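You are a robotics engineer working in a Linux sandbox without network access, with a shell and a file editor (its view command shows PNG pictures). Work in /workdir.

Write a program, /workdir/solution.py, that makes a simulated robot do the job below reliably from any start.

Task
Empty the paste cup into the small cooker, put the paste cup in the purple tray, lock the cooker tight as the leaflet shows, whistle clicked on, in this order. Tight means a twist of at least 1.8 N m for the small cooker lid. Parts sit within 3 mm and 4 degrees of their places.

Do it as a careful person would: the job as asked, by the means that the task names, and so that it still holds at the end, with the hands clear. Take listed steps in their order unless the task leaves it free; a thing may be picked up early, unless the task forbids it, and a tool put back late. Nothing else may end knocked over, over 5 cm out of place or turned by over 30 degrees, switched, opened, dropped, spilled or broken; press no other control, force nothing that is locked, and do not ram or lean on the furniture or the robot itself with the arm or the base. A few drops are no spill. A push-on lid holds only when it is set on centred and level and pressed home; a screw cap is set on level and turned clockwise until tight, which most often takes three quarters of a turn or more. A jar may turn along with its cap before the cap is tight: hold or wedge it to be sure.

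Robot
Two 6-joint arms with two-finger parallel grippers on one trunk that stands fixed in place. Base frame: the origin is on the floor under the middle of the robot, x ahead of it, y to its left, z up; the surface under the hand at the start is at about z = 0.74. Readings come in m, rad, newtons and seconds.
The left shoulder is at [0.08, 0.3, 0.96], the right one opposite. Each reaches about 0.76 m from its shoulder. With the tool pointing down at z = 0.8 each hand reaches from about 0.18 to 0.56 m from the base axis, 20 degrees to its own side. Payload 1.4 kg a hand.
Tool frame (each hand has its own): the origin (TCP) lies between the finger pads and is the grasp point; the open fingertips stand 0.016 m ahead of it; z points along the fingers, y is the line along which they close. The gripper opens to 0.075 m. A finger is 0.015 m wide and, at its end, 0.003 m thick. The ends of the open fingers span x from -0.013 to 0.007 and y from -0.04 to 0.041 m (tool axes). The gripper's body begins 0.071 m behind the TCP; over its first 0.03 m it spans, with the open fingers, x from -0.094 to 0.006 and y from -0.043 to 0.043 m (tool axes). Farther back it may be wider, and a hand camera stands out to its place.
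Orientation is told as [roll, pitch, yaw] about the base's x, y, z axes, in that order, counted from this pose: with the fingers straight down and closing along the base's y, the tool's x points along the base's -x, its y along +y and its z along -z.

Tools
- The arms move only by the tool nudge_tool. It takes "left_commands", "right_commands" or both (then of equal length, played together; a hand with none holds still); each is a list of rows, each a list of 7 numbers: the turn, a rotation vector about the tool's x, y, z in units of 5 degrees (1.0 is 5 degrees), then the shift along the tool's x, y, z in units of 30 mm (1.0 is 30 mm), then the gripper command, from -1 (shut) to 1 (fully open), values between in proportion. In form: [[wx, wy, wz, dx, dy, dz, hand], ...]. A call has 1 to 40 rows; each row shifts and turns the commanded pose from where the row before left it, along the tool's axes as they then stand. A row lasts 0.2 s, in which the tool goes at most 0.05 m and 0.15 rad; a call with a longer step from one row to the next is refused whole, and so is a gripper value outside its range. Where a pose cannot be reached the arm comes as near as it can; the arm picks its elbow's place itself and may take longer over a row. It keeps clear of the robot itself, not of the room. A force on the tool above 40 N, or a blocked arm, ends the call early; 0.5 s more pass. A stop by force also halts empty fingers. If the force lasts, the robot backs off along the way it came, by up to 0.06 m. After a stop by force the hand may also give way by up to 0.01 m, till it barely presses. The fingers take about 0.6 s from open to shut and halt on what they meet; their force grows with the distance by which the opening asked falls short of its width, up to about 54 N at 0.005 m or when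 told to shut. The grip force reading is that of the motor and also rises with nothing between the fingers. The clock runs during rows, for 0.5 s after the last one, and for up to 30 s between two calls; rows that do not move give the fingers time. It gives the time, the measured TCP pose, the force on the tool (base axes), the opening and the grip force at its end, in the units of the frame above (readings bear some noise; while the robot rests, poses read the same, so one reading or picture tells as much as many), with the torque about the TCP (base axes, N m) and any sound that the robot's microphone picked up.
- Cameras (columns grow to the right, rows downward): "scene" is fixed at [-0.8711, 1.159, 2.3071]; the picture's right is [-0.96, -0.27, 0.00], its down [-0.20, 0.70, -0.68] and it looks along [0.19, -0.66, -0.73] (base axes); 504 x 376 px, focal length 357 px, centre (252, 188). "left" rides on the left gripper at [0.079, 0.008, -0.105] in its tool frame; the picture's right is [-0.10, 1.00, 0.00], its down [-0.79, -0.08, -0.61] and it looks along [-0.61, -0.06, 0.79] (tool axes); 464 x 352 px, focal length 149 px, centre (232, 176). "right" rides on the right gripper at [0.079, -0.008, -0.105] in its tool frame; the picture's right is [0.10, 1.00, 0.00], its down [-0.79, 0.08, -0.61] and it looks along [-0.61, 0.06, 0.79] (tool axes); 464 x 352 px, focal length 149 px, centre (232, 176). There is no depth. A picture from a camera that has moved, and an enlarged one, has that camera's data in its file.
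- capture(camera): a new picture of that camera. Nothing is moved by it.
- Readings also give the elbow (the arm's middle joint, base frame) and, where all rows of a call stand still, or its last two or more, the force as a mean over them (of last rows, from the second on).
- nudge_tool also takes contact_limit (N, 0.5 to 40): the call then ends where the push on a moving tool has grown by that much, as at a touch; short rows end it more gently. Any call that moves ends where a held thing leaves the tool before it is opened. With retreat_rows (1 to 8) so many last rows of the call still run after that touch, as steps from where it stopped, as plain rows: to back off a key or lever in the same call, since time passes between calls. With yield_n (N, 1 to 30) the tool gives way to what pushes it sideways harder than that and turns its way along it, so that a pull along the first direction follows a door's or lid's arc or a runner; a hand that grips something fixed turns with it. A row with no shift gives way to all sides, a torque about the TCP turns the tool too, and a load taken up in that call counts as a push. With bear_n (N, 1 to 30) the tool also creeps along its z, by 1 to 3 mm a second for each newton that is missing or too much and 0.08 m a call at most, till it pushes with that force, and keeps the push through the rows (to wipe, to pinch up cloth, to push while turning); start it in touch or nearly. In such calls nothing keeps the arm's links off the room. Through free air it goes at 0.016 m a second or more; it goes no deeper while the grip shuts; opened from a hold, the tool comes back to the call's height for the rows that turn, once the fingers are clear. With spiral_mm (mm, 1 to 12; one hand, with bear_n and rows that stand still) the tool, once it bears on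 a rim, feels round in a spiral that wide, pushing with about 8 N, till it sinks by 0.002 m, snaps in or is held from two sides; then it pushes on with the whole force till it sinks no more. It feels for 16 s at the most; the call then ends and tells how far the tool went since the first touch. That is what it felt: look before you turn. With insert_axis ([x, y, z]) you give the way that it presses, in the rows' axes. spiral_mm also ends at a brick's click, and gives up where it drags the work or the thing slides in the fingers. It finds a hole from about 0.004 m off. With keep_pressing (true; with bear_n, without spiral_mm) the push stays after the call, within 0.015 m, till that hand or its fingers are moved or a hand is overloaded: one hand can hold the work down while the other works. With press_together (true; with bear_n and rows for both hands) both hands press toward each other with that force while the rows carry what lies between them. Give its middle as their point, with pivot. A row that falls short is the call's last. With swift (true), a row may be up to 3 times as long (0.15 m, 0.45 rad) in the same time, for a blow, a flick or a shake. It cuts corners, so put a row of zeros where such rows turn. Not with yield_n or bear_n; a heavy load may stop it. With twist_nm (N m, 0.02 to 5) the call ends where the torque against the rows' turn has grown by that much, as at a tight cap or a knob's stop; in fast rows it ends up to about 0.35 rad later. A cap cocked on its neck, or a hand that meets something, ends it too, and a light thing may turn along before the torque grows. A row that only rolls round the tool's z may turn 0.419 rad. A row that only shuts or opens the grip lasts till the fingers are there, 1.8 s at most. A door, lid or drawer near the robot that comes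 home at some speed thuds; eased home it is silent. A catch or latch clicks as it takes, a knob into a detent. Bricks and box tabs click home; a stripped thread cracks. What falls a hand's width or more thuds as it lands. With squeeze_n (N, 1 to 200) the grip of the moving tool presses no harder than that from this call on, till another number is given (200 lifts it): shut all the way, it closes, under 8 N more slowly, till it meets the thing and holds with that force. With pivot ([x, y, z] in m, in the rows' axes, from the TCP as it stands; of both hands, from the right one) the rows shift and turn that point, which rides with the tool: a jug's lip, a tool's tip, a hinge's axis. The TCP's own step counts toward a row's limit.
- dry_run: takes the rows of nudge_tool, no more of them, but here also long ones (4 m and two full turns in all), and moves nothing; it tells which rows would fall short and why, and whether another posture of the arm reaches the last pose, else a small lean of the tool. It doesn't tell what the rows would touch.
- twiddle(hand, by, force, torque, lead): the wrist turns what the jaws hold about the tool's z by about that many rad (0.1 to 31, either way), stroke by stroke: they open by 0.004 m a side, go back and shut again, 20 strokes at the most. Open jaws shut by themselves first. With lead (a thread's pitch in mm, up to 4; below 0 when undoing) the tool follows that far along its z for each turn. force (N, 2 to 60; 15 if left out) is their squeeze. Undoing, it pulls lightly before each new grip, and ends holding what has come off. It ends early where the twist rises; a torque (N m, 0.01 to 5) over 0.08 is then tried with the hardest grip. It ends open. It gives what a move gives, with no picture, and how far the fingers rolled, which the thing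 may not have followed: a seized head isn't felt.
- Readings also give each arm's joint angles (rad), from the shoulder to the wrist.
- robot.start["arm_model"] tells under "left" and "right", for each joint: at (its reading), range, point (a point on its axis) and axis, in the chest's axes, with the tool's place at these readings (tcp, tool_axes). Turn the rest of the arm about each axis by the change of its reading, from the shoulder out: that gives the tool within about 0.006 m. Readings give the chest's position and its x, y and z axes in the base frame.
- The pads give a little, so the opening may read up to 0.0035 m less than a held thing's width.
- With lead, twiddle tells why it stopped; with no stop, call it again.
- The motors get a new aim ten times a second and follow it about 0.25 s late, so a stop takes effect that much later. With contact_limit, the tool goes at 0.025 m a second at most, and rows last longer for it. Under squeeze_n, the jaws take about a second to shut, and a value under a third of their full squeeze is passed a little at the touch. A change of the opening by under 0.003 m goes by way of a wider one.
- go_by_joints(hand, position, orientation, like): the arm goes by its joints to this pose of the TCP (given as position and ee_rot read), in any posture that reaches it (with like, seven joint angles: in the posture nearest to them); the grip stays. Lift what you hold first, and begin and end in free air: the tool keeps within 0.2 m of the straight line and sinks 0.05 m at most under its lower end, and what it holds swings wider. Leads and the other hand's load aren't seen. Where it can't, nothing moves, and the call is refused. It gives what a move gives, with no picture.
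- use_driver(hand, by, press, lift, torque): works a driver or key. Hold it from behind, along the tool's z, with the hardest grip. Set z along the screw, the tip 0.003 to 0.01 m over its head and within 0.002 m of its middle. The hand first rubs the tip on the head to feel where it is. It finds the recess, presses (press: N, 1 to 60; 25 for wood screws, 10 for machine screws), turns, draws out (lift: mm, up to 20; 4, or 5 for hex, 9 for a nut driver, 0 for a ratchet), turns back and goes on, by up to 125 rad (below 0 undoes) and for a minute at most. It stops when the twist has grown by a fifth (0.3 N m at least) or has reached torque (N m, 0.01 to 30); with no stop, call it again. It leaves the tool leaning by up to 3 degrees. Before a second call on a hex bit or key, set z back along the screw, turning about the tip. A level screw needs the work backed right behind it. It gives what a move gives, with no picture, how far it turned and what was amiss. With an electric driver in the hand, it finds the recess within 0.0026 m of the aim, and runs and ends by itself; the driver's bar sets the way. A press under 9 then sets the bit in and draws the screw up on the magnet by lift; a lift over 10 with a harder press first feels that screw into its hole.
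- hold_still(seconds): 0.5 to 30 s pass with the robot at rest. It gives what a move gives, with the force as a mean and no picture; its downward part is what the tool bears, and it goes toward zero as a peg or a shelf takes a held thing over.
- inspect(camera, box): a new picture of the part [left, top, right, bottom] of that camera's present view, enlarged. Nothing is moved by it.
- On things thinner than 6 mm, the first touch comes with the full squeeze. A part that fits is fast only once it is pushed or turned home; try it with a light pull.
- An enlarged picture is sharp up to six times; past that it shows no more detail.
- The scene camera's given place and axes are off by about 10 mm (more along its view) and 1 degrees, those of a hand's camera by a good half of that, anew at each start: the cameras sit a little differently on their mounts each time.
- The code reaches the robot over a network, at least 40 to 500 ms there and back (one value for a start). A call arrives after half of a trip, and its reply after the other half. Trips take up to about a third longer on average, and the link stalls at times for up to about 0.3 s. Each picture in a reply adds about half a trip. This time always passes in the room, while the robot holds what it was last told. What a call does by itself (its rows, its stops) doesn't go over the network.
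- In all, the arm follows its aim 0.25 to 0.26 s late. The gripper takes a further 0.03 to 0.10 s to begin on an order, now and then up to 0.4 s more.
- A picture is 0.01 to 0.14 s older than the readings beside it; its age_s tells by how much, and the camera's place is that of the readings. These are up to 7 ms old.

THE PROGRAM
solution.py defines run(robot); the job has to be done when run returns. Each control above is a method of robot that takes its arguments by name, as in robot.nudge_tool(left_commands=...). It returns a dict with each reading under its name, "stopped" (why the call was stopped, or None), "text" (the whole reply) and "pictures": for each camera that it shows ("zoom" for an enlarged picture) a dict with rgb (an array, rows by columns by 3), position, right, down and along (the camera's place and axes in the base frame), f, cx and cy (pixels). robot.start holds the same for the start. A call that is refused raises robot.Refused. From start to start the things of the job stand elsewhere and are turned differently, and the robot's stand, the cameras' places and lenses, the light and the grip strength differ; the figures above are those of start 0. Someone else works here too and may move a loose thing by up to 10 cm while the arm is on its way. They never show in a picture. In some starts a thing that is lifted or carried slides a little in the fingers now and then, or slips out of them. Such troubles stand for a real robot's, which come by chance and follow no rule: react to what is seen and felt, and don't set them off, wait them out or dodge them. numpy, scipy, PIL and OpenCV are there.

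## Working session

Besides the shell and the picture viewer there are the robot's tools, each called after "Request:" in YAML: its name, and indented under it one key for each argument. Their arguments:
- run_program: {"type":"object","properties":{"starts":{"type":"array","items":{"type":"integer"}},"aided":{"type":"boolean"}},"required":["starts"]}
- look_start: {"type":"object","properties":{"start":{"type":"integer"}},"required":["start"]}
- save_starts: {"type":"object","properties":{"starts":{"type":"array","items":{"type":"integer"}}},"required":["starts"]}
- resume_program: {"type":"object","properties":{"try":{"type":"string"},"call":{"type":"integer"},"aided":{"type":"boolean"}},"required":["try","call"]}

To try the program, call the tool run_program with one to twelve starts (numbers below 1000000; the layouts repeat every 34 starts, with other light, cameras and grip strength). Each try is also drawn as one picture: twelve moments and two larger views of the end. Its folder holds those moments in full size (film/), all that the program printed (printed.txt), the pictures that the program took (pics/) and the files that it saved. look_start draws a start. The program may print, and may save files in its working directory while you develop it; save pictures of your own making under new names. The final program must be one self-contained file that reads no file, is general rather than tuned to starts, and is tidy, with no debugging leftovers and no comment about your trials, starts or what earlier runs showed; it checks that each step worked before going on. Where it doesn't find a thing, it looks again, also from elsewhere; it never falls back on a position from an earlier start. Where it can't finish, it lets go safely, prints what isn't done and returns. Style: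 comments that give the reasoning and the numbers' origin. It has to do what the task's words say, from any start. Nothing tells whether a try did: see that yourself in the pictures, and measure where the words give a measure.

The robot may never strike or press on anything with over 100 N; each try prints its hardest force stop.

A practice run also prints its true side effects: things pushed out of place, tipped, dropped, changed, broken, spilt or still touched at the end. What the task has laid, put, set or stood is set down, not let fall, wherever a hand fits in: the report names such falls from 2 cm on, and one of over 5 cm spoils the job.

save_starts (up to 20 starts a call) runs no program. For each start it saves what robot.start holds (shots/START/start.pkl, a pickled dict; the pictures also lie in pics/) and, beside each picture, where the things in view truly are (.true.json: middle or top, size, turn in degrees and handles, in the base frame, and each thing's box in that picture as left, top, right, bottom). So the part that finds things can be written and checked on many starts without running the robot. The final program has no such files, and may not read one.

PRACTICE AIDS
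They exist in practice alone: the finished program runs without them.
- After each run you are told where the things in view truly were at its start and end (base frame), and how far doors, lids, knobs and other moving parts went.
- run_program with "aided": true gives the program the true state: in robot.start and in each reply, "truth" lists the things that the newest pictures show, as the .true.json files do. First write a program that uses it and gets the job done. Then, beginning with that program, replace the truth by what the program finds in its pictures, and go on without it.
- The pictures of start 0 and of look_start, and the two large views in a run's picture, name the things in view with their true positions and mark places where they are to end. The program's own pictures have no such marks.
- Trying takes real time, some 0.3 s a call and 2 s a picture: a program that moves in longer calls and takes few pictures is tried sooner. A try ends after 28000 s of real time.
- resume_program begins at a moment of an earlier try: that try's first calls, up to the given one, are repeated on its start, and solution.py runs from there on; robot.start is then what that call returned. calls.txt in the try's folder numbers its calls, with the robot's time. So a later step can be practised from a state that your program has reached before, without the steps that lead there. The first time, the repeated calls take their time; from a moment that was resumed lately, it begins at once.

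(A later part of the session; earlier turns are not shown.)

```bash
cd /workdir; cat src/40_vision.py
```

```text
# -------------------------------------------------------------------- vision

class Picture:
    """A hand camera's picture, its colour features, and the parts of it that the arms cover."""

    def __init__(self, data, arm, arms):
        self.arm, self.focal, self.centre = arm, data["f"], np.array([data["cx"], data["cy"]])
        self.angles = arm.q - arm.offset
        rgb = data["rgb"].astype(np.float32)
        self.size = np.array(rgb.shape[1::-1])
        self.colour = cv2.GaussianBlur(rgb / 255, (0, 0), 0.7)
        # Log ratios of the channels do not change with brightness; the added 12 calms the noise in the dark.
        # Wood has red/blue near e^0.8 and red/green near e^0.45; a colour cast moves these by about 0.1.
        red, green, blue = np.moveaxis(np.log(cv2.GaussianBlur(rgb, (0, 0), 0.8) + 12), -1, 0)
        greenish, bright = green - (red + blue) / 2, np.maximum(np.maximum(red, green), blue)
        grey = np.clip((0.5 - np.hypot(red - blue, 1.7 * greenish)) / 0.35, 0, 1)
        yellow = (greenish - 0.1) / 0.2
        self.features = np.clip(np.dstack([
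            grey, (blue - green - 0.08) / 0.25, yellow, np.maximum(grey, yellow), (red - green - 0.6) / 0.3,
            (5.3 - bright) / 1.3, grey * (bright - 4.5) / 0.5, np.maximum(grey, (4.6 - bright) / 0.6), 0 * grey]), 0, 1)
        self.free = np.full(rgb.shape[:2], np.inf, np.float32)  # the depth up to which each pixel's view is free
        for each in arms:
            for part in arm_parts(each, each.q, each.width)[:4 if each is arm else None]:
                self.cover(part, 0.002 if each is arm else 0.008)

    def cover(self, part, margin):
        corners = np.array(list(itertools.product((-0.75, 0.75), repeat=3)))
        points = (part[:, None, :3] + (part[:, None, 3:] + margin) * corners).reshape(-1, 3)
        pixels, depth = self.project(invert(self.arm.camera()), points)
        if (depth > 0.02).sum() > 2:
            hull = cv2.convexHull(pixels[depth > 0.02].astype(np.int32))
            covered = cv2.fillConvexPoly(np.zeros(self.free.shape, np.uint8), hull, 1) > 0
            self.free[covered] = np.minimum(self.free[covered], depth.min())

    def project(self, view, points):
        """Pixels and depths of points; `view` is their frame as seen from the camera."""
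        points = place(view, points)
        depth = points[..., 2]
        return self.centre + self.focal * points[..., :2] / np.maximum(depth, 0.005)[..., None], depth

    def index(self, pixels):
        column, row = np.moveaxis(np.clip(pixels, 0, self.size - 1).astype(int), -1, 0)
        return row, column

    def shows(self, pixels, depth):
        inside = ((pixels > 2) & (pixels < self.size - 2)).all(-1)
        return inside & (depth > 0.02) & (depth < self.free[self.index(pixels)])

    def feature(self, pixels, which):
        return self.features[(*self.index(pixels), np.asarray(which, int))]

    def spot_score(self, view, spots, least=0.55):
        """How well the colours fit a thing at each of many places; zero where less than a share of it shows."""
        score, enough = 0, True
        for which, points, weight in spots:
            pixels, depth = self.project(view, points)
            shown = self.shows(pixels, depth)
            score = score + weight * (self.feature(pixels, which) * shown).sum(-1) / np.maximum(shown.sum(-1), 1)
            enough = enough & (shown.mean(-1) > least)
        return score * enough

    def contrast(self, view, rows, wide=1.0):
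        """How much more of its feature lies inside each edge point than outside it."""
        step = rows[:, 3:6] * rows[:, 10:] * wide
        inner, outer = (self.project(view, rows[:, :3] + way * step)[0] for way in (-1, 1))
        change = length(self.colour[self.index(inner)] - self.colour[self.index(outer)])
        return self.feature(inner, rows[:, 9]) - self.feature(outer, rows[:, 9]) + np.minimum(change, 0.25)

    def find_edges(self, view, rows, reach, count):
        """The clearest edges that cross the outline's normals within `reach` pixels.

        Gives the outline's pixels and normals, and for each edge its offset and a quality from 0 to 1.
        """
        pixels, _ = self.project(view, rows[:, :3])
        outward, along = (self.project(view, rows[:, :3] + 1e-4 * rows[:, k:k + 3])[0] - pixels for k in (3, 6))
        along = unit(along)
        normal = along[:, ::-1] * [1, -1]
        normal *= np.sign((normal * outward).sum(1))[:, None]
        way = np.arange(-reach - 2, reach + 2.01, 0.5)
        line = pixels[:, None] + way[:, None] * normal[:, None]
        # Three lines side by side calm the grain and blur the edges that run askew.
        colour = np.mean([cv2.remap(self.colour, (line + side * along[:, None] - 0.5).astype(np.float32), None,
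                                    cv2.INTER_LINEAR, borderMode=cv2.BORDER_REPLICATE) for side in (-1.5, 0, 1.5)], 0)
        slope = length(colour[:, 2:] - colour[:, :-2])
        before, here, after = slope[:, 2:-4], slope[:, 3:-3], slope[:, 4:-2]
        feature = self.feature(line, rows[:, 9:10])
        likely = np.clip(0.35 + 0.25 * (rows[:, 9:10] == ANY) + 2 * (feature[:, :-8] - feature[:, 8:]), 0.1, 1)
        quality = np.minimum(np.sqrt(here / 0.06), 1) * likely * (here >= np.maximum(before, after)) * (here > 0.015)
        offset = way[4:-4] + 0.25 * (before - after) / np.minimum(before - 2 * here + after, -1e-9)
        best = np.argsort(-quality, axis=1)[:, :count]
        return pixels, normal, *(np.take_along_axis(values, best, 1) for values in (offset, quality))

    def slopes(self, view, rows, normal):
        """How many pixels each outline point goes along its normal for small moves of the thing."""
        pixels, _ = self.project(view @ small_move(1e-6 * np.eye(7, 6)), rows[:, :3])
        return ((pixels[:6] - pixels[6]) * normal).sum(-1).T / 1e-6

    def noise(self, view, rows):
        """The expected miss of each outline point in pixels: edges are good to 0.3 px, and shapes to 0.3 mm."""
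        return np.hypot(0.3, 0.0003 * self.focal / self.project(view, rows[:, :3])[1])


def nearest(offset, quality, guess, width):
    """For guessed offsets of the outline points: the edge that suits each best, and how well it does."""
    suits = quality * np.exp(-0.5 * ((offset - guess[..., None]) / width[:, None])**2)
    return offset[np.arange(len(offset)), suits.argmax(-1)], suits.max(-1)


def adjoint(pose):
    """Turns a small move in the pose's own axes into spin and velocity at the base origin."""
    axes = pose[:3, :3]
    return np.hstack([screws(axes.T, origin(pose)), np.vstack([0 * axes, axes])])


def spread(tilt, yaw, sideways, height):
    """A pose's standard deviations, from degrees and mm."""
    return np.array([tilt * DEG, tilt * DEG, yaw * DEG, sideways / 1000, sideways / 1000, height / 1000])


def slip(swing, slide, firm=0.3):
    """Standard deviations in tool axes for a held thing, which mostly swings (degrees) and slides (mm) on the pads."""
    return np.r_[np.array([firm, 1, firm]) * swing * DEG, np.array([1, firm / 2, 1]) * slide / 1000]


DRIFT = 0.15 * DEG  # of a joint's error over a move of one rad, as the cameras measure it
EVIDENCE = 60.0  # the log likelihood of an outline that lies on clear edges all round
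DOUBT = 5.0  # and what must be gained before a thing is believed to have shifted


class World:
    """What is known of the things and of the arms' errors: one Kalman filter.

    The motors' readings are off by degrees, but the things have known sizes and stand on a level table.
    So each picture tells both where a thing is and how the camera, and with it the hand, truly stands.
    """

    def __init__(self, motors):
        self.robot, self.arms = motors.robot, motors.arms
        self.things = make_things()
        self.tray, self.pot, self.lid, self.cup, self.gasket, self.whistle, self.posts, self.leaflet = self.things
        keys = [*self.things, *itertools.product(self.arms, ("joints", "foot", "mount"))]
        self.slot = {key: slice(6 * i, 6 * i + 6) for i, key in enumerate(keys)}
        self.cov = np.zeros((6 * len(keys), 6 * len(keys)))
        self.random = np.random.default_rng(0)
        self.lenses = motors.robot.start["pictures"]
        self.area = None  # corners of a part of the table that is known to be there
        for arm in self.arms:
            # The stated errors: 2 to 6 degrees for the hand, mostly from the wrist; about 5 mm and 0.5 degrees
            # for its camera. Yet the fingertips start only some millimetres off, so the errors cancel there.
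            both = np.r_[self.slot[arm, "joints"], self.slot[arm, "foot"]]
            alone = np.r_[np.array([0.4, 1.0, 0.7, 3.2, 1.5, 3.0]) * DEG, spread(0.8, 0, 15, 8) + 1e-6]
            tip = (adjoint(invert(arm.tool())) @ self.motion(arm))[3:, both]
            self.cov[np.ix_(both, both)] = np.linalg.inv(np.diag(alone**-2) + tip.T @ tip / 0.0035**2)
            self.loosen((arm, "mount"), spread(0.4, 0.4, 3.5, 6))

    def held(self, arm):
        return next((thing for thing in self.things if thing.parent is arm), None)

    def loosen(self, key, deviation):
        """Add to the uncertainty of a part of the state; a thing's is given in base axes, or if held in the tool's."""
        root = np.diag(deviation)
        if isinstance(key, Thing):
            root = adjoint(invert(key.pose if key.holder() else attitude(key.world()))) @ root
            root[2] *= key.turns  # a round thing's spin neither shows nor matters
        self.cov[self.slot[key], self.slot[key]] += root @ root.T

    def put(self, thing, pose, deviation, parent=None):
        """Start a thing's estimate anew at a pose in the base frame."""
        thing.parent, thing.pose = parent, np.eye(4)
        thing.pose = invert(thing.world()) @ pose
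        self.cov[self.slot[thing]] = self.cov[:, self.slot[thing]] = 0
        self.loosen(thing, deviation)

    def couple(self, pose, angle):
        """The lid is on, at a pose and some angle short of locked. It now places the pot, which it mostly hides."""
        self.put(self.lid, upright(*origin(pose)[:2], TABLE + LID_SEAT, heading(pose)), spread(0.3, 3, 4, 0.5))
        self.put(self.pot, self.lid.pose @ upright(0, 0, -LID_SEAT, -angle), spread(0, 3, 0.3, 0.3), self.lid)

    def motion(self, body):
        """How an arm's tool or a thing moves with each number of the state."""
        motion = np.zeros((6, len(self.cov)))
        if isinstance(body, Arm):
            motion[:, self.slot[body, "joints"]] = body.screws()
            motion[:, self.slot[body, "foot"]] = adjoint(body.foot)
        elif body is not None:
            motion = self.motion(body.parent)
            if body in self.slot:
                motion[:, self.slot[body]] = adjoint(body.world())
        return motion

    def view_motion(self, arm, thing):
        """How a thing moves before a camera with each number of the state, in the thing's own axes."""
        camera = self.motion(arm)
        camera[:, self.slot[arm, "mount"]] = adjoint(arm.camera())
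        return adjoint(invert(thing.world())) @ (self.motion(thing) - camera)

    def view_cov(self, arm, thing):
        motion = self.view_motion(arm, thing)
        return motion @ self.cov @ motion.T

    def state(self):
        return [(arm.offset, arm.foot, arm.mount) for arm in self.arms], [thing.pose for thing in self.things]

    def set_state(self, state, change=None):
        change = np.zeros(len(self.cov)) if change is None else change
        for arm, (offset, foot, mount) in zip(self.arms, state[0]):
            offset = offset + change[self.slot[arm, "joints"]]
            arm.q, arm.offset = arm.q + offset - arm.offset, offset
            arm.foot = foot @ small_move(change[self.slot[arm, "foot"]])
            arm.mount = mount @ small_move(change[self.slot[arm, "mount"]])
        for thing, pose in zip(self.things, state[1]):
            thing.pose = None if pose is None else pose @ small_move(change[self.slot[thing]])

    def visible(self, picture, thing, pose):
        """The outline rows of a thing at a pose that nothing hides, and their share of all rows."""
        eye = origin(picture.arm.camera())
        rows = thing.outline(place(invert(pose), eye[None])[0])
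        if thing.parent is self.lid and thing is self.pot:
            rows = rows[rows[:, 2] < LID_SEAT]
        pixels, depth = picture.project(invert(picture.arm.camera()) @ pose, rows[:, :3])
        shown = picture.shows(pixels, depth)
        points = place(pose, rows[:, :3])
        towards = (eye - points) / length(eye - points)[:, None]
        rays = points[:, None] + towards[:, None] * np.r_[0.006:0.06:0.004, 0.06:0.2:0.008][:, None]
        front = ((eye - rays) * towards[:, None]).sum(-1) > 0
        for other in self.things if thing.solids else ():
            if other.pose is not None and other.edges and other is not self.tray:
                gap = other.distance(place(invert(pose if other is thing else other.world()), rays))
                shown &= ~(front & (gap < (-0.002 if other is thing else 0.001))).any(1)
        return rows[shown], shown.mean()

    def match(self, picture, thing, pose, cov):
        """Search near a pose for the one whose outline lies on edges best. Gives it and its log likelihood."""
        values, axes = np.linalg.eigh(cov)
        scale, best = axes * np.sqrt(np.maximum(values, 0)), np.zeros(6)  # moves count in units of the expected error
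        for scatter in (1.2, 0.3):
            moved = pose @ small_move(scale @ best)
            rows, share = self.visible(picture, thing, moved)
            if share < 0.2:
                return pose, 0.0
            view, rows = invert(picture.arm.camera()) @ moved, rows[::1 + len(rows) // 150]
            noise, normal = picture.noise(view, rows), picture.find_edges(view, rows, 1, 1)[1]
            slopes = picture.slopes(view, rows, normal) @ scale
            reach = min(2.5 * scatter * length(slopes).max() + 3 * noise.max(), 60)
            offset, quality = picture.find_edges(view, rows, reach, 8)[2:]
            offset = offset + (slopes @ best)[:, None]
            # Many random starts are drawn onto the nearest edges, and the worse half is dropped each time.
            tries = best + scatter * np.insert(self.random.normal(size=(511, 6)), 0, 0, axis=0)
            for count, wide in zip((128, 64, 32, 16, 8, 4, 2, 1), (5, 4, 3, 3, 2, 2, 1.6, 1.6)):
                width = wide * noise + 0.02 * (wide - 1.6) * reach
                target, suits = nearest(offset, quality, tries @ slopes.T, width)
                scores = EVIDENCE * suits.mean(1) - length(tries)**2 / 2
                keep = np.argsort(-scores)[:count]
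                pull = slopes.T * (EVIDENCE / len(rows) * suits[keep] / width**2)[:, None]
                tries = np.linalg.solve(np.eye(6) + pull @ slopes, pull @ target[keep, :, None])[..., 0]
            best = tries[0]
        return pose @ small_move(scale @ best), scores.max()
< truncated lines 258-275 >
... as 30 points at most, and all of its edges
            # may lie a little too far out together.
            weight = suits / noise**2 * min(1, 30 / len(rows))
            weights = np.diag(weight) - np.outer(weight, weight) / (weight.sum() + 1 / noise.mean()**2)
            for _ in range(2):
                view = invert(arm.camera()) @ thing.world()
                misses = ((pixels - picture.project(view, rows[:, :3])[0]) * normal).sum(1)
                slopes = picture.slopes(view, rows, normal) @ self.view_motion(arm, thing)
                gain = np.linalg.solve(np.eye(len(change)) + self.cov @ slopes.T @ weights @ slopes, self.cov)
                change = gain @ slopes.T @ weights @ (misses + slopes @ change)
                self.set_state(state, change)
            view = invert(arm.camera()) @ thing.world()
        # Body and handle must each fit, else a thing that was turned would pass for unchanged.
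        support, contrast = (suits > 0.05) & (abs(offset) < 2.5 * noise), picture.contrast(view, rows)
        far = (length(rows[:, :2]) > 0.095) & thing.turns
        fits = all(support[part].mean() > least[0] and support[part].mean() * contrast[part].mean() > least[1]
                   for part in (far, ~far) if part.sum() > 10)
        surprise = change @ np.linalg.pinv(self.cov, hermitian=True, rcond=1e-12) @ change
        self.note = [(round(support[part].mean(), 2), round(contrast[part].mean(), 2)) for part in (~far, far) if part.sum() > 10], round(surprise)  #DEV
        if not fits or surprise > 40:  # six free numbers should give about 6
            self.set_state(state)
            return 0.0
        self.cov = (gain + gain.T) / 2
        return support.mean()

    def shoot(self, arm, box=None):
        reply = self.robot.capture(camera=arm.name) if box is None else self.robot.inspect(camera=arm.name, box=box)
        for each in self.arms:
            # The errors change somewhat with the posture, and a joint that has moved may lie elsewhere in its play.
            drift = DRIFT * np.sqrt(min(each.travel.max(), 1.5))
            self.loosen((each, "joints"), np.hypot(drift, 0.7 * np.minimum(each.travel, PLAY)))
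            each.travel = np.zeros(6)
        return Picture(next(iter(reply["pictures"].values())), arm, self.arms)

    def calibrate(self, arm):
        """Measure the camera's mount from the outline of the open fingers."""
        picture, fingers = self.shoot(arm, [116, 120, 348, 296]), make_fingers(arm)
        picture.free[:] = np.inf
        pose, _ = self.match(picture, fingers, fingers.world(), self.view_cov(arm, fingers))
        return self.fit(picture, fingers, pose, (0.42, 0.08))

    def frame(self, arm, things):
        """The part of a camera's view that holds some things, enlarged four times at the most."""
        lens = self.lenses[arm.name]
        points = np.vstack([place(invert(arm.camera()) @ thing.world(), thing.skin) for thing in things])
        pixels = [lens["cx"], lens["cy"]] + lens["f"] * points[:, :2] / np.maximum(points[:, 2:], 0.03)
        size = np.array(lens["rgb"].shape[1::-1])
        low, high = np.clip([pixels.min(0) - 14, pixels.max(0) + 14], 0, size)
        half = size * np.clip(((high - low) / size).max(), 0.25, 1) / 2
        middle = np.clip((low + high) / 2, half, size - half)
        return [int(corner) for corner in (*(middle - half), *(middle + half))]

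    def track(self, picture, thing, slacks, elsewhere=()):
        """Measure a thing close to where it is believed to be, allowing it each of some ever larger shifts.

        The largest is also tried from some poses `elsewhere`. A shift is believed only if the outline then fits better.
        """
        cov, here, options = self.cov, thing.world(), []
        for rank, start in enumerate([here] * len(slacks) + list(elsewhere)):
            self.cov, rank = cov.copy(), min(rank, len(slacks))
            self.loosen(thing, slacks[min(rank, len(slacks) - 1)])
            pose, score = self.match(picture, thing, start, self.view_cov(picture.arm, thing))
            options.append((score - DOUBT * rank, pose, self.cov, start, rank))
        self.scores = [round(option[0] + DOUBT * option[4]) for option in options]  #DEV
        before, (_, pose, self.cov, start, rank) = thing.pose, max(options, key=lambda option: option[0])
        thing.pose = before @ invert(here) @ start
        if self.fit(picture, thing, pose, (0.42 if rank < 2 else 0.62, 0.08)):
            return True
        thing.pose, self.cov = before, cov
        return False

    def in_tray(self, points):
        local = (points - origin(self.tray.world())) @ self.tray.world()[:3, :2]
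        return (abs(local) < TRAY_HALF).all(-1)

    def floor(self, points):
        """The height of what lies under some points: the table, the tray's floor or the cooker."""
        height = np.full(points.shape[:-1], TABLE)
        if self.tray.pose is not None:
            height += TRAY_FLOOR * self.in_tray(points)
        if self.pot.pose is not None:
            out = length((points - origin(self.pot.world()))[..., :2])
            height += np.interp(out, COOKER_RADII, SHUT_TOP if self.pot.parent is self.lid else OPEN_TOP)
        return height

    def place_leaflet(self, pictures):
        """Put the leaflet where its colours fit best in several pictures, since glare may mislead in any one."""
        feet = shift(np.arange(0.3, 0.9, 0.01)[:, None], np.arange(-0.6, 0.6, 0.015), TABLE).reshape(-1, 4, 4)
        views = [invert(each.arm.tool(each.angles + each.arm.offset) @ each.arm.mount) @ feet for each in pictures]
        score = sum(each.spot_score(view, self.leaflet.spots, 0.15) for each, view in zip(pictures, views))
        self.leaflet.pose = feet[score.argmax()]
        self.scores = score.max() / len(pictures), score[length(origin(feet - self.leaflet.pose)) > 0.1].max() / len(pictures)  #DEV

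    def candidates(self, picture, thing, stances, spots):
        """The few places and stances at which the colours fit a thing best; close to its last place, if it has one."""
        camera, xs, ys = picture.arm.camera(), np.arange(0.15, 0.85, 0.006), np.arange(-0.8, 0.75, 0.006)
        feet, eye = shift(xs[:, None], ys, TABLE), origin(camera)
        if thing.side:
            feet[..., 2, 3] = self.floor(origin(feet))
        # Seen more than about 50 degrees off the vertical, things are too flat to tell apart.
        near = length(origin(feet @ stances[0]) - eye) < 1.6 * (eye[2] - TABLE)
        if thing.pose is not None:
            near &= length(origin(feet - thing.world())[..., :2]) < 0.25
        views, each = invert(camera) @ feet[near], np.zeros((len(stances), *near.shape), np.float32)
        for scores, stance in zip(each, stances):
            scores[near] = picture.spot_score(views @ stance, spots)
        scores, found = each.max(0), []
        peaks = np.argwhere((scores == cv2.dilate(scores, np.ones((11, 11)))) & (scores > 0.2))
        for i, j in sorted(peaks, key=lambda peak: -scores[tuple(peak)])[:8]:
            stance = stances[each[:, i, j].argmax()]
            # The leaflet's drawings can look like the things, so what is seen against it does not count.
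            top = origin(feet[i, j] @ stance @ shift(z=0 if thing.turns else thing.skin[:, 2].max()))
            sight = eye + (top - eye) * np.linspace(0.5, (eye[2] - TABLE) / (eye[2] - top[2]), 30)[:, None]
            if self.leaflet.distance(place(invert(self.leaflet.pose), sight)).min() > 0.002:
                found.append((scores[i, j], feet[i, j], stance))
        return [(foot, stance) for score, foot, stance in found[:3] if score > found[0][0] - 0.25]

    def tumbled(self, picture, thing):
        """The few poses at which a flat thing that has fallen fits best.

        It lies within some 10 cm of where it was, turned little but tilted any way, and rests on what is under
        it. Random poses are improved by ever smaller random steps, and the worse of them are dropped each time.
        """
        last, camera = thing.lost if thing.pose is None else thing.world(), invert(picture.arm.camera())
        rows, skin = thing.outline(UP + 0.01)[::4], thing.skin[::2]
        steps = np.array([0.05, 0.05, 0.5, 0.5, 0.3 * thing.turns])  # m along x and y, rad about x, y and z
        tries = np.tile([*origin(last)[:2], 0, 0, heading(last)], (1500, 1))
        for scatter, keep in zip((1, 0.25, 0.15, 0.1, 0.06, 0.04, 0.02), (250, 120, 60, 40, 20, 20, 20)):
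            tries = tries[:, None] + scatter * steps * np.insert(self.random.normal(size=(len(tries), 29, 5)), 0, 0, 1)
            x, y, roll, pitch, yaw = np.moveaxis(tries, -1, 0)
            poses = shift(x, y) @ turn(0, roll) @ turn(1, pitch) @ turn(2, yaw)
            points = place(poses, skin)
            poses[..., 2, 3] = (self.floor(points) - points[..., 2]).max(-1)
            # With marks to go by, a faint edge counts as much as a clear one, and at first from farther off.
            views, wide, most = camera @ poses, *((min(1 + 4 * scatter, 2), 0.4) if thing.marks else (1, 1.25))
            edges = np.clip(picture.contrast(views, rows, wide), 0, most)
            scores = (edges * picture.shows(*picture.project(views, rows[:, :3]))).mean(-1)
            scores += picture.spot_score(views, thing.marks)
            kept = np.argsort(-scores.max(1))[:keep]
            tries, poses = (each[kept, scores[kept].argmax(1)] for each in (tries, poses))
        found = []
        self.top = scores.max()  #DEV
        for pose in poses:
            if all(length(place(pose - better, thing.skin * thing.turns)).max() > 0.015 for better in found):
                found.append(pose)
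        return found[:4]

    def guesses(self, picture, thing):
        """Rough poses of a thing in a picture, each with how far it may be from resting just so."""
        height = GASKET_REST * (thing is self.gasket) + LID_SEAT * (thing is self.pot.parent)
        # All else stands level on its floor, but the gasket may be on its posts, off them, or askew.
        play = spread(1.5, 0, 0, 6) if thing is self.gasket else spread(0.2, 0, 0, 0.3)
        level = self.candidates(picture, thing, shift(z=[height]), thing.spots)
        found = [(foot @ stance, play) for foot, stance in level]
        if thing.turns:
            found = [(self.best_heading(picture, thing, pose), play) for pose, play in found]
        if thing.handled and thing.side:
            # The colours tell its heading poorly, and it may rest on its body or tip toward its top.
            for foot, stance in self.candidates(picture, thing, thing.stances, thing.side):
                found += [(foot @ turn(2, yaw * DEG) @ stance, spread(5, 12, 4, 2)) for yaw in (0, 35, -35, 180)]
        elif thing.handled:
            found += [(pose, spread(5, 0, 0, 9)) for pose in self.tumbled(picture, thing)]
        if thing.handled and thing is self.whistle:  # it may have dropped onto the pin
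            found.append((self.lid.world() @ shift(z=WHISTLE_SEAT + 0.002), spread(2, 0, 0, 2)))
        return found

    def best_heading(self, picture, thing, pose):
        camera, turned = picture.arm.camera(), pose @ turn(2, np.arange(0, 360, 4) * DEG)
        outlines = [thing.outline(origin(eye)) for eye in invert(turned) @ camera]
        return turned[np.argmax([
            picture.contrast(view, rows, 1.5) @ picture.shows(*picture.project(view, rows[:, :3]))
            for view, rows in zip(invert(camera) @ turned, outlines)])]

    def detect(self, picture, thing):
        """Search the whole picture for a thing and start its estimate anew. Most of it has to show."""
        before, found = (thing.pose, thing.parent, self.cov.copy()), []
        for guess, play in self.guesses(picture, thing):
            self.put(thing, guess, np.zeros(6))
            axes = adjoint(attitude(guess))
            cov = axes @ self.view_cov(picture.arm, thing) @ axes.T
            cov[3:5], cov[:, 3:5] = 0, 0  # the search has already taken up the camera's sideways error
            cov += np.diag((play + spread(0, 4, 12 if thing is self.tray else 7, 0))**2)
            pose, evidence = self.match(picture, thing, guess, axes.T @ cov @ axes)
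            rows, share = self.visible(picture, thing, pose)
            if share > 0.2:
                view = invert(picture.arm.camera()) @ pose
                contrast = picture.contrast(view, rows).mean()
                marks = picture.spot_score(view, thing.marks) * thing.handled
                found.append((contrast + evidence / EVIDENCE + 2 * marks, contrast, marks, pose, guess, play))
        self.scores = [(f[0] - f[1] - 2 * f[2], f[1], f[2], round(lean(f[4]) / DEG)) for f in sorted(found, key=lambda f: -f[0])[:3]]  #DEV
        _, contrast, marks, pose, guess, play = max(found, key=lambda each: each[0], default=[0] * 6)
        if contrast > (0.8 if thing is self.tray else 0.35) or marks > 0.45:
            # What the match has changed in height and tilt is the camera's error rather than the thing's.
            rest = upright(*origin(pose)[:2], guess[2, 3], heading(pose @ invert(guess))) @ attitude(guess)
            self.put(thing, rest, play + spread(0, 10, 50, 0))
            rows, share = self.visible(picture, thing, pose)
            whole = share > 0.55 and (not thing.turns or (rows[:, 0] > 0.095).sum() > 14)
            # The best of a whole picture fits by chance to some degree, so a new find must fit well or show its marks.
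            if whole and self.fit(picture, thing, pose, (0.42, 0.08) if marks > 0.45 else (0.62, 0.22)):
                thing.fallen |= bool(lean(rest) > 15 * DEG or thing.handled and rest[2, 3] > TABLE + 0.05)
                return True
        thing.pose, thing.parent, self.cov = before
        return False

    def find(self, picture, thing):
        """Measure a thing if it is as it was or has shifted a little; else, if it should show, search for it."""
        if thing.pose is None:
            return self.detect(picture, thing)
        if thing.holder():  # a tall thing can slide down a long way and still hang in the fingers
            lower = shift(z=-np.arange(0.012, 0.5 * thing.size, 0.012)) @ thing.world() if thing.side else ()
            return self.track(picture, thing, [slip(0.7, 0.3), slip(4, 3), slip(12, 9)], lower)
        share = self.visible(picture, thing, thing.world())[1]
        if share < 0.2:
            return False
        if thing.parent is self.lid:  # the pot can only turn under it, and the whistle sits on its axis
            turned = self.lid.world() @ upright(0, 0, -LID_SEAT, np.arange(-40, 11, 10) * DEG) if thing.turns else ()
            return self.track(picture, thing, [spread(0, 0.5, 0, 0), spread(0, 6, 0, 0)], turned)
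        slacks = [spread(0, 0.3, 0.4, 0), spread(0.5, 4, 5, 0.5)][:1 + (share > 0.45)]
        return self.track(picture, thing, slacks) or share > 0.45 and self.detect(picture, thing)
```

```bash
cd /workdir; cat src/50_plan.py
```

```text
# ------------------------------------------------------------------ planning

ROOM = 0.010  # least clearance at the work, about twice the calibrated error of the hand
TRANSIT = 0.025  # least clearance on the way, where the soft arm strays more
SHY = 0.04  # more between the arms, since the robot's own guard halts them up to 6 cm apart
SLACK = 3.5 * DEG  # kept from the joints' limits, for friction lag and later corrections
RISE = np.array([0, 0.025, 0.06])  # every grasp and every place is entered from above, through these heights
ALL_ROUND = np.arange(0, 360, 10) * DEG
SHELF = [Block((-0.3, 0.168), (-0.42, 0.42), 0, 0.87), Drum(0.06, 0, 2)]  # the robot's own shelf and mast

PUSH_POINT = np.array([-0.006, 0, 0.015])  # the shut fingertips' corner that meets a handle's side
PUSH_HEIGHT = {1: 0.076, -1: LID_SEAT + 0.017}  # low on the pot's handle and on the lid's, as pushing fingers ride up
TWIST = 2.6  # N m; the 1.8 that are asked, and a margin for the joints' friction in the reading
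LOCK_STEP = 3 * DEG  # 1 cm at the handles' ends, over which the soft arms gain about 5 N
LOCK_TURN = 36.5 * DEG  # from setting the lid on to its stop, where the handles are in line


class Hold:
    """How a thing is held.

    `tools` are tool poses in its frame, each with a merit. The jaws come with `opening` and stop at
    `width`. `allowed` is the error that the grasp bears, in mm: along the hand, along the jaws, and upward.
    """

    def __init__(self, tools, merit, opening, width, allowed, yaws=ALL_ROUND):
        self.tools = turn(2, yaws) @ tools[:, None]  # a round thing may be held from any side
        self.merit, self.opening, self.width = np.asarray(merit, float), opening, width
        self.allowed, self.yaws = allowed, yaws


class Goal:
    """Poses at which a thing may be set down, each with a merit, relative to the thing that is to bear it.

    A close fit has an `entry`: the height above the seat at which the thing must be centred.
    """

    def __init__(self, support, poses, merit=0.0, entry=None):
        self.support, self.poses, self.merit, self.entry = support, poses, merit + np.zeros(len(poses)), entry

    def frame(self):
        return np.eye(4) if self.support is None else self.support.world()


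def make_holds(world):
    """The hand leans outward, since that adds reach and brings the work into its camera's view.

    Tilts are in degrees. The cup's and the whistle's odd ones are for picking them up when they have fallen over.
    """
    cup, rim, lid, knob = (np.array(tilts) for tilts in (
        (25, 35, 45, 55, -40, -52, -70, -90, 90, 110, 130), (38, 38, 26, 26, 46, 46), (20, 32, 8, -6, 20, 32, 8, 41),
        (40, 28, 48, -42, -55, -72, -90, 65, 78, 92, 108, 122, 136)))
    # The gasket is pinched across its section, the fingertips' lower corner level with its underside.
    corner = 0.016 * np.cos(rim * DEG) + 0.006 * np.sin(rim * DEG)
    by_the_ends = shift(z=0.0155) @ turn(0, np.array([90, -90]) * DEG)
    sides, backward = np.array([1, -1] * 3), np.repeat([0, 1], 4)
    return {
        world.cup: Hold(hand(0, 0, 0.047, 0, cup * DEG), -1.5 * (abs(cup - 40) > 20), OPEN, 0.0535, (2, 3, 4)),
        world.gasket: Hold(hand(GASKET_RADIUS, -0.004 * sides, corner, sides * np.pi / 2, rim * DEG),
                           -abs(rim - 38) / 50, 0.03, 0.0068, (5, 2, 1.2)),
        # The lid is heavy, so it is held where the handle joins it.
        world.lid: Hold(hand(0.105, 0, 0.031 + 0.002 * (lid > 40), np.pi * (1 - backward), lid * DEG),
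                        -abs(lid - 20) / 80 - 0.15 * backward, 0.07, 0.0386, (3, 2, 2), yaws=np.zeros(1)),
        world.whistle: Hold(np.vstack([hand(0, 0, np.where(knob > 60, 0.009, 0.02), 0, knob * DEG), by_the_ends]),
                            np.r_[-np.minimum(abs(knob - 40) / 50, 1), -1, -1], 0.048, 0.0272, (1.2, 2.5, 2.5))}


def backed(tools, distance):
    """Tool poses drawn back upward, yet square to the jaws, so that these stay astride what lies between them."""
    jaws = tools[..., :3, 1]
    return shift(*np.moveaxis(np.asarray(distance)[..., None] * unit(UP - jaws * jaws[..., 2:]), -1, 0)) @ tools


def gap(solid, frame, parts):
    """The least distance from a solid or thing at a frame to each group of balls."""
    return (solid.distance(place(invert(frame), parts[..., :3])) - parts[..., 3]).min(-1)


def gap_between(parts, others):
    apart = cdist(parts.reshape(-1, 4)[:, :3], others[:, :3]) - others[:, 3]
    return (apart.min(1).reshape(parts.shape[:-1]) - parts[..., 3]).min(-1)


class Planner:
    """Chooses among sampled poses by reach and by clearance from all that is known to be there."""

    def __init__(self, world):
        self.world, self.arms, self.holds = world, world.arms, make_holds(world)

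    def other(self, arm):
        return self.arms[arm is self.arms[0]]

    def bulk(self, arm, q):
        """An arm and what it holds, as balls."""
        parts, thing = arm_parts(arm, q, arm.width), self.world.held(arm)
        if thing:
            parts.append(balls(place(arm.tool(q) @ thing.pose, thing.skin), 0.004))
        return np.concatenate(parts, -2)

    def clearance(self, arm, q, width, carried=None, grip=None, touch=(), others=None):
        """The room around an arm in each posture. Fingers and a carried thing may meet the things in `touch`."""
        parts = arm_parts(arm, q, width)
        if grip is not None:
            parts.insert(0, balls(place(arm.tool(q) @ grip, carried.skin), 0.0))
        fine, coarse = np.concatenate(parts[:-6], -2), np.concatenate(parts[-6:], -2)
        whole = np.concatenate(parts[:-3], -2)
        # Fingers go where they are sent more exactly than the wrist does, so they need less room.
        room = np.minimum(fine[..., 2].min(-1) + 0.022, (coarse[..., 2] - coarse[..., 3]).min(-1) - TRAY_FLOOR) - TABLE
        room = np.min([room, *(gap(solid, np.eye(4), whole) for solid in SHELF),
                       gap(Drum(0.075, 0, 1.1), shift(*arm.base[:2]), whole),
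                       *(0.1 * length(q - snag) for snag in arm.snags)], axis=0)
        for thing in self.world.things:
            if thing.pose is not None and thing is not carried and thing.holder() is None:
                room = np.minimum(room, gap(thing, thing.world(), coarse))
                if thing not in touch and (thing.parent or thing) not in touch:
                    room = np.minimum(room, gap(thing, thing.world(), fine) + 0.005)
        if others is not None:
            room = np.minimum(room, gap_between(np.concatenate(parts, -2), others) - SHY)
        return room

    def rate(self, arm, tools, width, carried=None, grip=None, touch=(), others=None, need=ROOM):
        """Scores of up to 2 for moves, whose poses run along the first axis; minus infinity if impossible."""
        q = arm.solve(tools)
        slack, score = arm.slack(q).min(0), np.full(q.shape[1:-1], -np.inf)
        # The jaws may slant by 27 degrees, but a leaning lid has to be taken as its handle lies.
        good = (slack > SLACK) & ((abs(tools[0, ..., 2, 1]) < 0.45) | (carried is self.world.lid))
        if good.any():
            grip = None if grip is None else np.broadcast_to(grip, tools.shape)[:, good]
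            room = self.clearance(arm, q[:, good], width, carried, grip, touch, others).min(0)
            score[good] = np.where(room > need, np.minimum(room / 0.022, 1), -np.inf)
            # Away from the joints' limits, with a straight wrist and with level jaws is best.
            score[good] += np.minimum(slack[good] / (15 * DEG), 1) - 0.15 * abs(q[0, good, 4])
            score[good] -= 4 * abs(tools[0, good, 2, 1])
        return score

    def access(self, arm, thing, goal, tools=None):
        """For each of a goal's poses and each kind of hold: the best score, and its tool pose in the thing's frame."""
        hold = self.holds[thing]
        tools = hold.tools if tools is None else tools
        moves = shift(z=RISE[:, None, None, None]) @ goal.frame() @ goal.poses[:, None, None] @ tools
        score = self.rate(arm, moves, hold.opening, thing, invert(tools), touch=(goal.support,))
        return score.max(-1) + goal.merit[:, None], tools[np.arange(len(tools)), score.argmax(-1)]

    def grasps(self, arm, thing):
        """For each kind of hold: the best score for a thing where it is, and that tool pose in its frame."""
        hold = self.holds[thing]
        moves = backed(thing.world() @ hold.tools, RISE[:, None, None])
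        # What has fallen may lie in a tight spot, where a light brush of a finger has to be put up with.
        score = self.rate(arm, moves, hold.opening, thing, touch=(thing, thing.parent), need=ROOM * (not thing.fallen))
        return score.max(-1), hold.tools[np.arange(len(score)), score.argmax(-1)]

    def transfer(self, thing, goal, pour=False):
        """The best arm and hold to take a thing to a goal: (score, arm, tool pose in the thing's frame)."""
        hold, options = self.holds[thing], []
        for arm in self.arms:
            score, tools = self.grasps(arm, thing)
            for kind in np.flatnonzero(np.isfinite(score)):
                end = self.access(arm, thing, goal, hold.tools[kind][None])[0].max(initial=-np.inf)
                if pour:  # a cup that cannot go straight on to the tray will be set down for the other arm
                    end = self.pour(arm, invert(tools[kind]))[0] + max(0.5 * end, -0.3)
                options.append((score[kind] + hold.merit[kind] + end, arm, tools[kind]))
        return max(options, key=lambda option: option[0], default=(-np.inf, None, None))

    def room_at(self, thing, poses):
        """How far a thing would stand from all others at each of some poses; the tray does not count."""
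        skins = balls(place(poses, thing.skin), 0.0)
        return np.min([gap(each, each.world(), skins) for each in self.world.things
                       if each not in (thing, self.world.tray) and each.pose is not None and not each.holder()], axis=0)

    def free_places(self, thing):
        """Places on the table with room for a thing, the nearer the better."""
        world, count = self.world, 300 if thing.turns else 40
        x, y, yaw = world.random.uniform([*world.area[0], 0], [*world.area[1], 2 * np.pi], (10 * count, 3)).T
        spots = upright(x, y, TABLE, yaw)
        # A tall thing that has swung in the fingers may have to be set down leaning, and then rights itself.
        # The hold of one that had fallen may only allow laying it down, turned another way.
        stances = [np.eye(4)] + [shift(z=0.2 * thing.skin[0, 0]) @ turn(1, 12 * DEG)] * bool(thing.side)
        stances += [thing.stances[0]] * 2 if thing.side and thing.fallen and not thing.full else []
        spots, count = spots @ np.resize(stances, spots.shape), count * len(stances)
        # A place is beside the tray, or for a small thing well inside it.
        outside = (abs(place(invert(world.tray.world()) @ spots, thing.skin)[..., :2]) - TRAY_HALF).max(-1)
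        inside = (outside.max(1) < -0.03) & (thing is world.whistle)
        spots[inside, 2, 3] += TRAY_FLOOR
        spots = spots[(inside | (outside.min(1) > 0.015)) & (self.room_at(thing, spots) > 0.02)][:count]
        return Goal(None, spots, -length(origin(spots) - origin(thing.world())) - 2 * lean(spots))

    def stopover(self, thing, goal):
        """Free places to set a thing down for a new grasp, from which some hold leads on to the goal."""
        places = self.free_places(thing)
        merit = np.full(len(places.poses), -np.inf)
        for arm in self.arms:
            onward = self.access(arm, thing, goal)[0].max(0, initial=-np.inf) + self.holds[thing].merit
            good = np.isfinite(onward)
            if good.any():
                here = self.access(arm, thing, places, self.holds[thing].tools[good])[0]
                merit = np.maximum(merit, (here + onward[good]).max(1))
        return Goal(None, places.poses[np.isfinite(merit)], merit[np.isfinite(merit)])

    def tray_places(self):
        """Places for the cup, the better the more room they leave at the things that are handled later."""
        world, (x, y) = self.world, TRAY_HALF - 0.047
        poses = shift(np.linspace(-x, x, 4)[:, None], np.linspace(-y, y, 7), TRAY_FLOOR).reshape(-1, 4, 4)
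        spots = world.tray.world() @ poses
        room = self.room_at(world.cup, spots)
        good = (room > 0.012) & (length((origin(spots) - origin(world.gasket.world()))[:, :2]) > GASKET_RADIUS)
        return Goal(world.tray, poses[good], 10 * np.minimum(room[good], 0.06) - 0.6)

    def pour(self, arm, grip):
        """The best way to tip the held cup over the pot: (score, the cup's poses in the pot's frame)."""
        pot, cup = self.world.pot, self.world.cup
        angle = np.arange(0, 141, 10)[:, None, None] * DEG
        # The lip stays 1 cm short of the pot's axis, as the paste leaves it with some speed.
        lip = turn(2, ALL_ROUND[:, None]) @ shift(-0.01) @ turn(1, angle)
        tipped = lip @ shift(-0.028, 0, -0.072) @ turn(2, ALL_ROUND)
        above = pot.world() @ shift(z=0.165) @ tipped @ invert(grip)
        tipped = tipped[:, arm.slack(arm.solve(above[[0, 5, 11]])).min(0) > -5 * DEG]
        if tipped.shape[1] == 0:
            return -np.inf, None
        # It is as low as it can be with cup and hand 15 mm above the plane of the rim.
        body = np.vstack([*hand_parts(self.holds[cup].width), balls(place(grip, cup.skin), 0.0)])
        height = POT_TOP + 0.015 - (place(tipped @ invert(grip), body[:, :3])[..., 2] - body[:, 3]).min(-1)
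        tipped = shift(z=height) @ tipped
        q = arm.solve(pot.world() @ tipped @ invert(grip))
        slack = np.minimum.accumulate(arm.slack(q))
        smooth = abs(np.diff(q, axis=0, prepend=q[:1])).max(-1) < 35 * DEG
        room = self.clearance(arm, q, self.holds[cup].width, cup, grip)
        count = np.logical_and.accumulate((slack > 2.5 * DEG) & smooth & (room > ROOM)).sum(0)
        # The paste runs from 55 degrees on and is out by 110; more tilt clears the last of it.
        score = np.where(count > 11, 0.3 * (count - 12) + np.minimum(slack[11] / (10 * DEG), 1), -np.inf)
        score -= 12 * (height[6:12].max(0) - 0.16)
        best = np.argmax(score)
        return score[best], tipped[:count[best], best]

    def push_poses(self, pot, way, angles, radius, skew, tilt):
        """Tool poses that push, the pot's handle anticlockwise (way 1) or the lid's clockwise (way -1)."""
        tip = turn(2, angles) @ shift(radius, -way * 0.014, PUSH_HEIGHT[way]) @ turn(2, -angles)
        return pot @ tip @ hand(0, 0, 0, way * np.pi / 2 + skew, tilt) @ shift(*-PUSH_POINT)

    def pushers(self, pot):
        """Two arms that can push the handles together, as (arm, way, radius, skew, tilt) each; or None."""
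        # With less than 55 degrees of tilt, the wide root of the fingers would meet the other handle.
        skew, tilt = (v.ravel() * DEG for v in np.meshgrid(np.arange(-40, 41, 10), (58, 64)))
        best = -np.inf, None
        for (holder, pusher), radius in itertools.product((self.arms, self.arms[::-1]), (0.195, 0.175, 0.155)):
            ranked = []
            for arm, way, angles in ((holder, 1, [-9, -9, 3]), (pusher, -1, [38, 38, -5])):
                poses = self.push_poses(pot, way, np.array(angles)[:, None] * DEG, radius, skew, tilt)
                poses[0] = shift(z=0.04) @ poses[0]
                score = self.rate(arm, poses, 0.0, touch=(self.world.pot, self.world.lid))
                score -= abs(skew) + abs(tilt - 58 * DEG)
                force, postures = way * pot[:3, 1] * 1.3 * TWIST / radius, arm.solve(poses[2])
                ranked.append([(score[i], (arm, way, radius, skew[i], tilt[i]), q) for i, q in enumerate(postures)
                               if np.isfinite(score[i]) and arm.slack(q + arm.deflection(q, force, PUSH_POINT)) > 0])
            for a, b in itertools.product(*ranked):
                score = a[0] + b[0] + 20 * (radius - 0.195)
                if score > best[0] and gap_between(np.vstack(arm_parts(holder, a[2], 0.0)[2:]),
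                                                   np.vstack(arm_parts(pusher, b[2], 0.0))) > 0.008:
                    best = score, [a[1], b[1]]
        return best[1]

    def aside(self, arm):
        """A posture on the arm's own side: high up if the hand is empty, else so low that a fall does no harm."""
        thing = self.world.held(arm)
        if thing is None:
            return arm.solve(hand(0.3, 0.48 * arm.side, 1.08, 35 * DEG * arm.side, 20 * DEG))
        x, z, yaw = (v.ravel() for v in np.meshgrid((0.32, 0.4, 0.48), (0.81, 0.86, 0.92, 0.98), ALL_ROUND))
        stance = np.eye(4) if thing.full else attitude(thing.world())
        tools = upright(x, 0.52 * arm.side, z, yaw) @ stance @ invert(thing.pose)
        score = self.rate(arm, tools[None], arm.width, thing, thing.pose, need=TRANSIT)
        return arm.solve(tools[np.argmax(score - 5 * z)])

    def line(self, arm, goal):
        """Joint angles for a straight move of the tool."""
        step = difference(arm.tool(), goal)
        parts = np.linspace(0, 1, int(max(length(step[3:]) / 0.004, length(step[:3]) / 0.03)) + 2)[1:]
        path = arm.solve(arm.tool() @ small_move(parts[:, None] * step))
        if arm.slack(path[-1]) < -0.5 * DEG or abs(np.diff([arm.q, *path], axis=0)).max() > 15 * DEG:
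            raise Trouble("a straight move is out of reach")
        return path

    def route(self, arm, goal, detours=True):
        """A free joint path to a posture: direct if possible, else by random points, mostly higher up; or None."""
        carried, random = self.world.held(arm), self.world.random
        grip, others = carried and carried.pose, self.bulk(self.other(arm), self.other(arm).q)

        def room(q):
            return self.clearance(arm, q, max(arm.width, arm.opening), carried, grip, others=others)

        def spare(q):
            """Room beyond what is needed. Near its ends a path needs little more than they have themselves."""
            away = length(origin(arm.tool(q)) - origin(arm.tool(ends))[:, None])
            return room(q) - np.minimum(TRANSIT, (own[:, None] - 0.002 + 0.15 * away).min(0))

        def leg(a, b):
            path = np.linspace(a, b, int(abs(b - a) @ [25, 25, 20, 10, 10, 4]) + 2)
            if carried and carried.full:  # it has to stay upright
                poses = arm.tool(path) @ grip
                path = arm.solve(upright(*origin(poses).T, heading(poses)) @ invert(grip))
                if arm.slack(path).min() < DEG or abs(np.diff(path, axis=0)).max() > 25 * DEG:
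                    return None
            return path if (spare(path) > 0).all() else None

        ends = np.array([arm.q, goal])
        own = room(ends)
        if own[1] < 0.3 * ROOM or arm.slack(goal) < 0:
            return None
        direct = leg(*ends)
        if direct is not None or not detours:
            return direct
        # Ways grow from both ends until a point is reached from both. The later rounds feel out of tight spots.
        trees = [[end[None]] for end in ends]
        for rank, scatter in enumerate((0.2, 0.5) + (0.08, 0.2, 0.4) * 3):
            if rank < 2:
                middles = arm.q + random.uniform(-0.1, 1.1, (400, 1)) * (goal - arm.q) - 0.25 * SHOULDER
            else:
                middles = random.choice([way[-1] for way in min(trees, key=len)], 120)
            points = middles + scatter * random.normal(size=middles.shape)
            points = points[arm.slack(points) > SLACK]
            points = points[spare(points) > 0.01 * (rank < 2)]
            for point in points[np.argsort(length(points[:, None] - ends).sum(1))][:40]:
                reached = []
                for tree in trees:
                    nearest_way = min(tree, key=lambda way: length(way[-1] - point))
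                    for way in tree[:1] + [nearest_way] * (nearest_way is not tree[0]):
                        step = leg(way[-1], point)
                        if step is not None:
                            reached.append(np.vstack([way, step]))
                            tree.append(reached[-1])
                            break
                if len(reached) == 2:
                    return np.vstack([reached[0], reached[1][::-1]])
        return None

    def viewpoints(self, arm, points, distance, slant, others=None):
        """A few unlike postures from which a camera sees some points, best first, clear of the balls `others`.

        `distance` and `slant` (from the vertical) are those that the line of sight should have.
        """
        middle = (points.min(0) + points.max(0)) / 2
        bearing = np.arctan2(*(middle - arm.base)[1::-1])
        yaws, tilts = bearing + np.arange(-100, 101, 20) * DEG, np.arange(-5, 56, 10) * DEG
        yaw, tilt, far, aside = (v.ravel() for v in np.meshgrid(yaws, tilts, (0.8, 1, 1.25, 1.55), (-0.5, 0, 0.5)))
        # The part of the picture that the fingers leave free is centred 8 degrees off the tool's z.
        sight = vectors(-0.14, aside, 1)
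        sight *= (far * distance / length(sight))[:, None]
        tools = hand(*middle, yaw, tilt) @ shift(*-(origin(arm.mount) + sight).T)
        score = self.rate(arm, tools[None], arm.width, others=others, need=TRANSIT)
        good = np.isfinite(score)
        if not good.any():
            return []
        eyes, seen = origin(tools[good] @ arm.mount)[:, None], place(invert(tools[good] @ arm.mount), points)
        shown = (abs(seen[..., 0]) < 1.3 * seen[..., 2]) & (abs(seen[..., 1] / seen[..., 2] + 0.62) < 0.5)
        rays = points - eyes
        for *centre, radius in () if others is None else others[others[:, 3] > 0.005]:
            along = np.clip(((centre - eyes) * rays).sum(-1) / length(rays)**2, 0, 1)
            shown &= length(eyes + along[..., None] * rays - centre) > radius + 0.008
        line = middle + (eyes - middle) * np.linspace(0.1, 0.7, 13)[:, None]
        for thing in self.world.things:
            if thing.pose is not None and not thing.holder() and gap(thing, thing.world(), balls(points, 0.0)) > 0.001:
                shown &= gap(thing, thing.world(), balls(line, 0.01))[:, None] > 0
        steep = np.arccos((eyes[:, 0, 2] - middle[2]) / (far[good] * distance))
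        score = (0.2 * score - abs(np.log(far)) - 0.3 * abs(aside))[good] + 4 * shown.mean(1) - 5 * (steep - slant)**2
        postures, order = [], np.argsort(-score)
        for q in arm.solve(tools[good][order[score[order] > score.max() - 0.8]]):
            if all(length(q - better) > 0.4 for better in postures):
                postures.append(q)
        return postures[:8]
```

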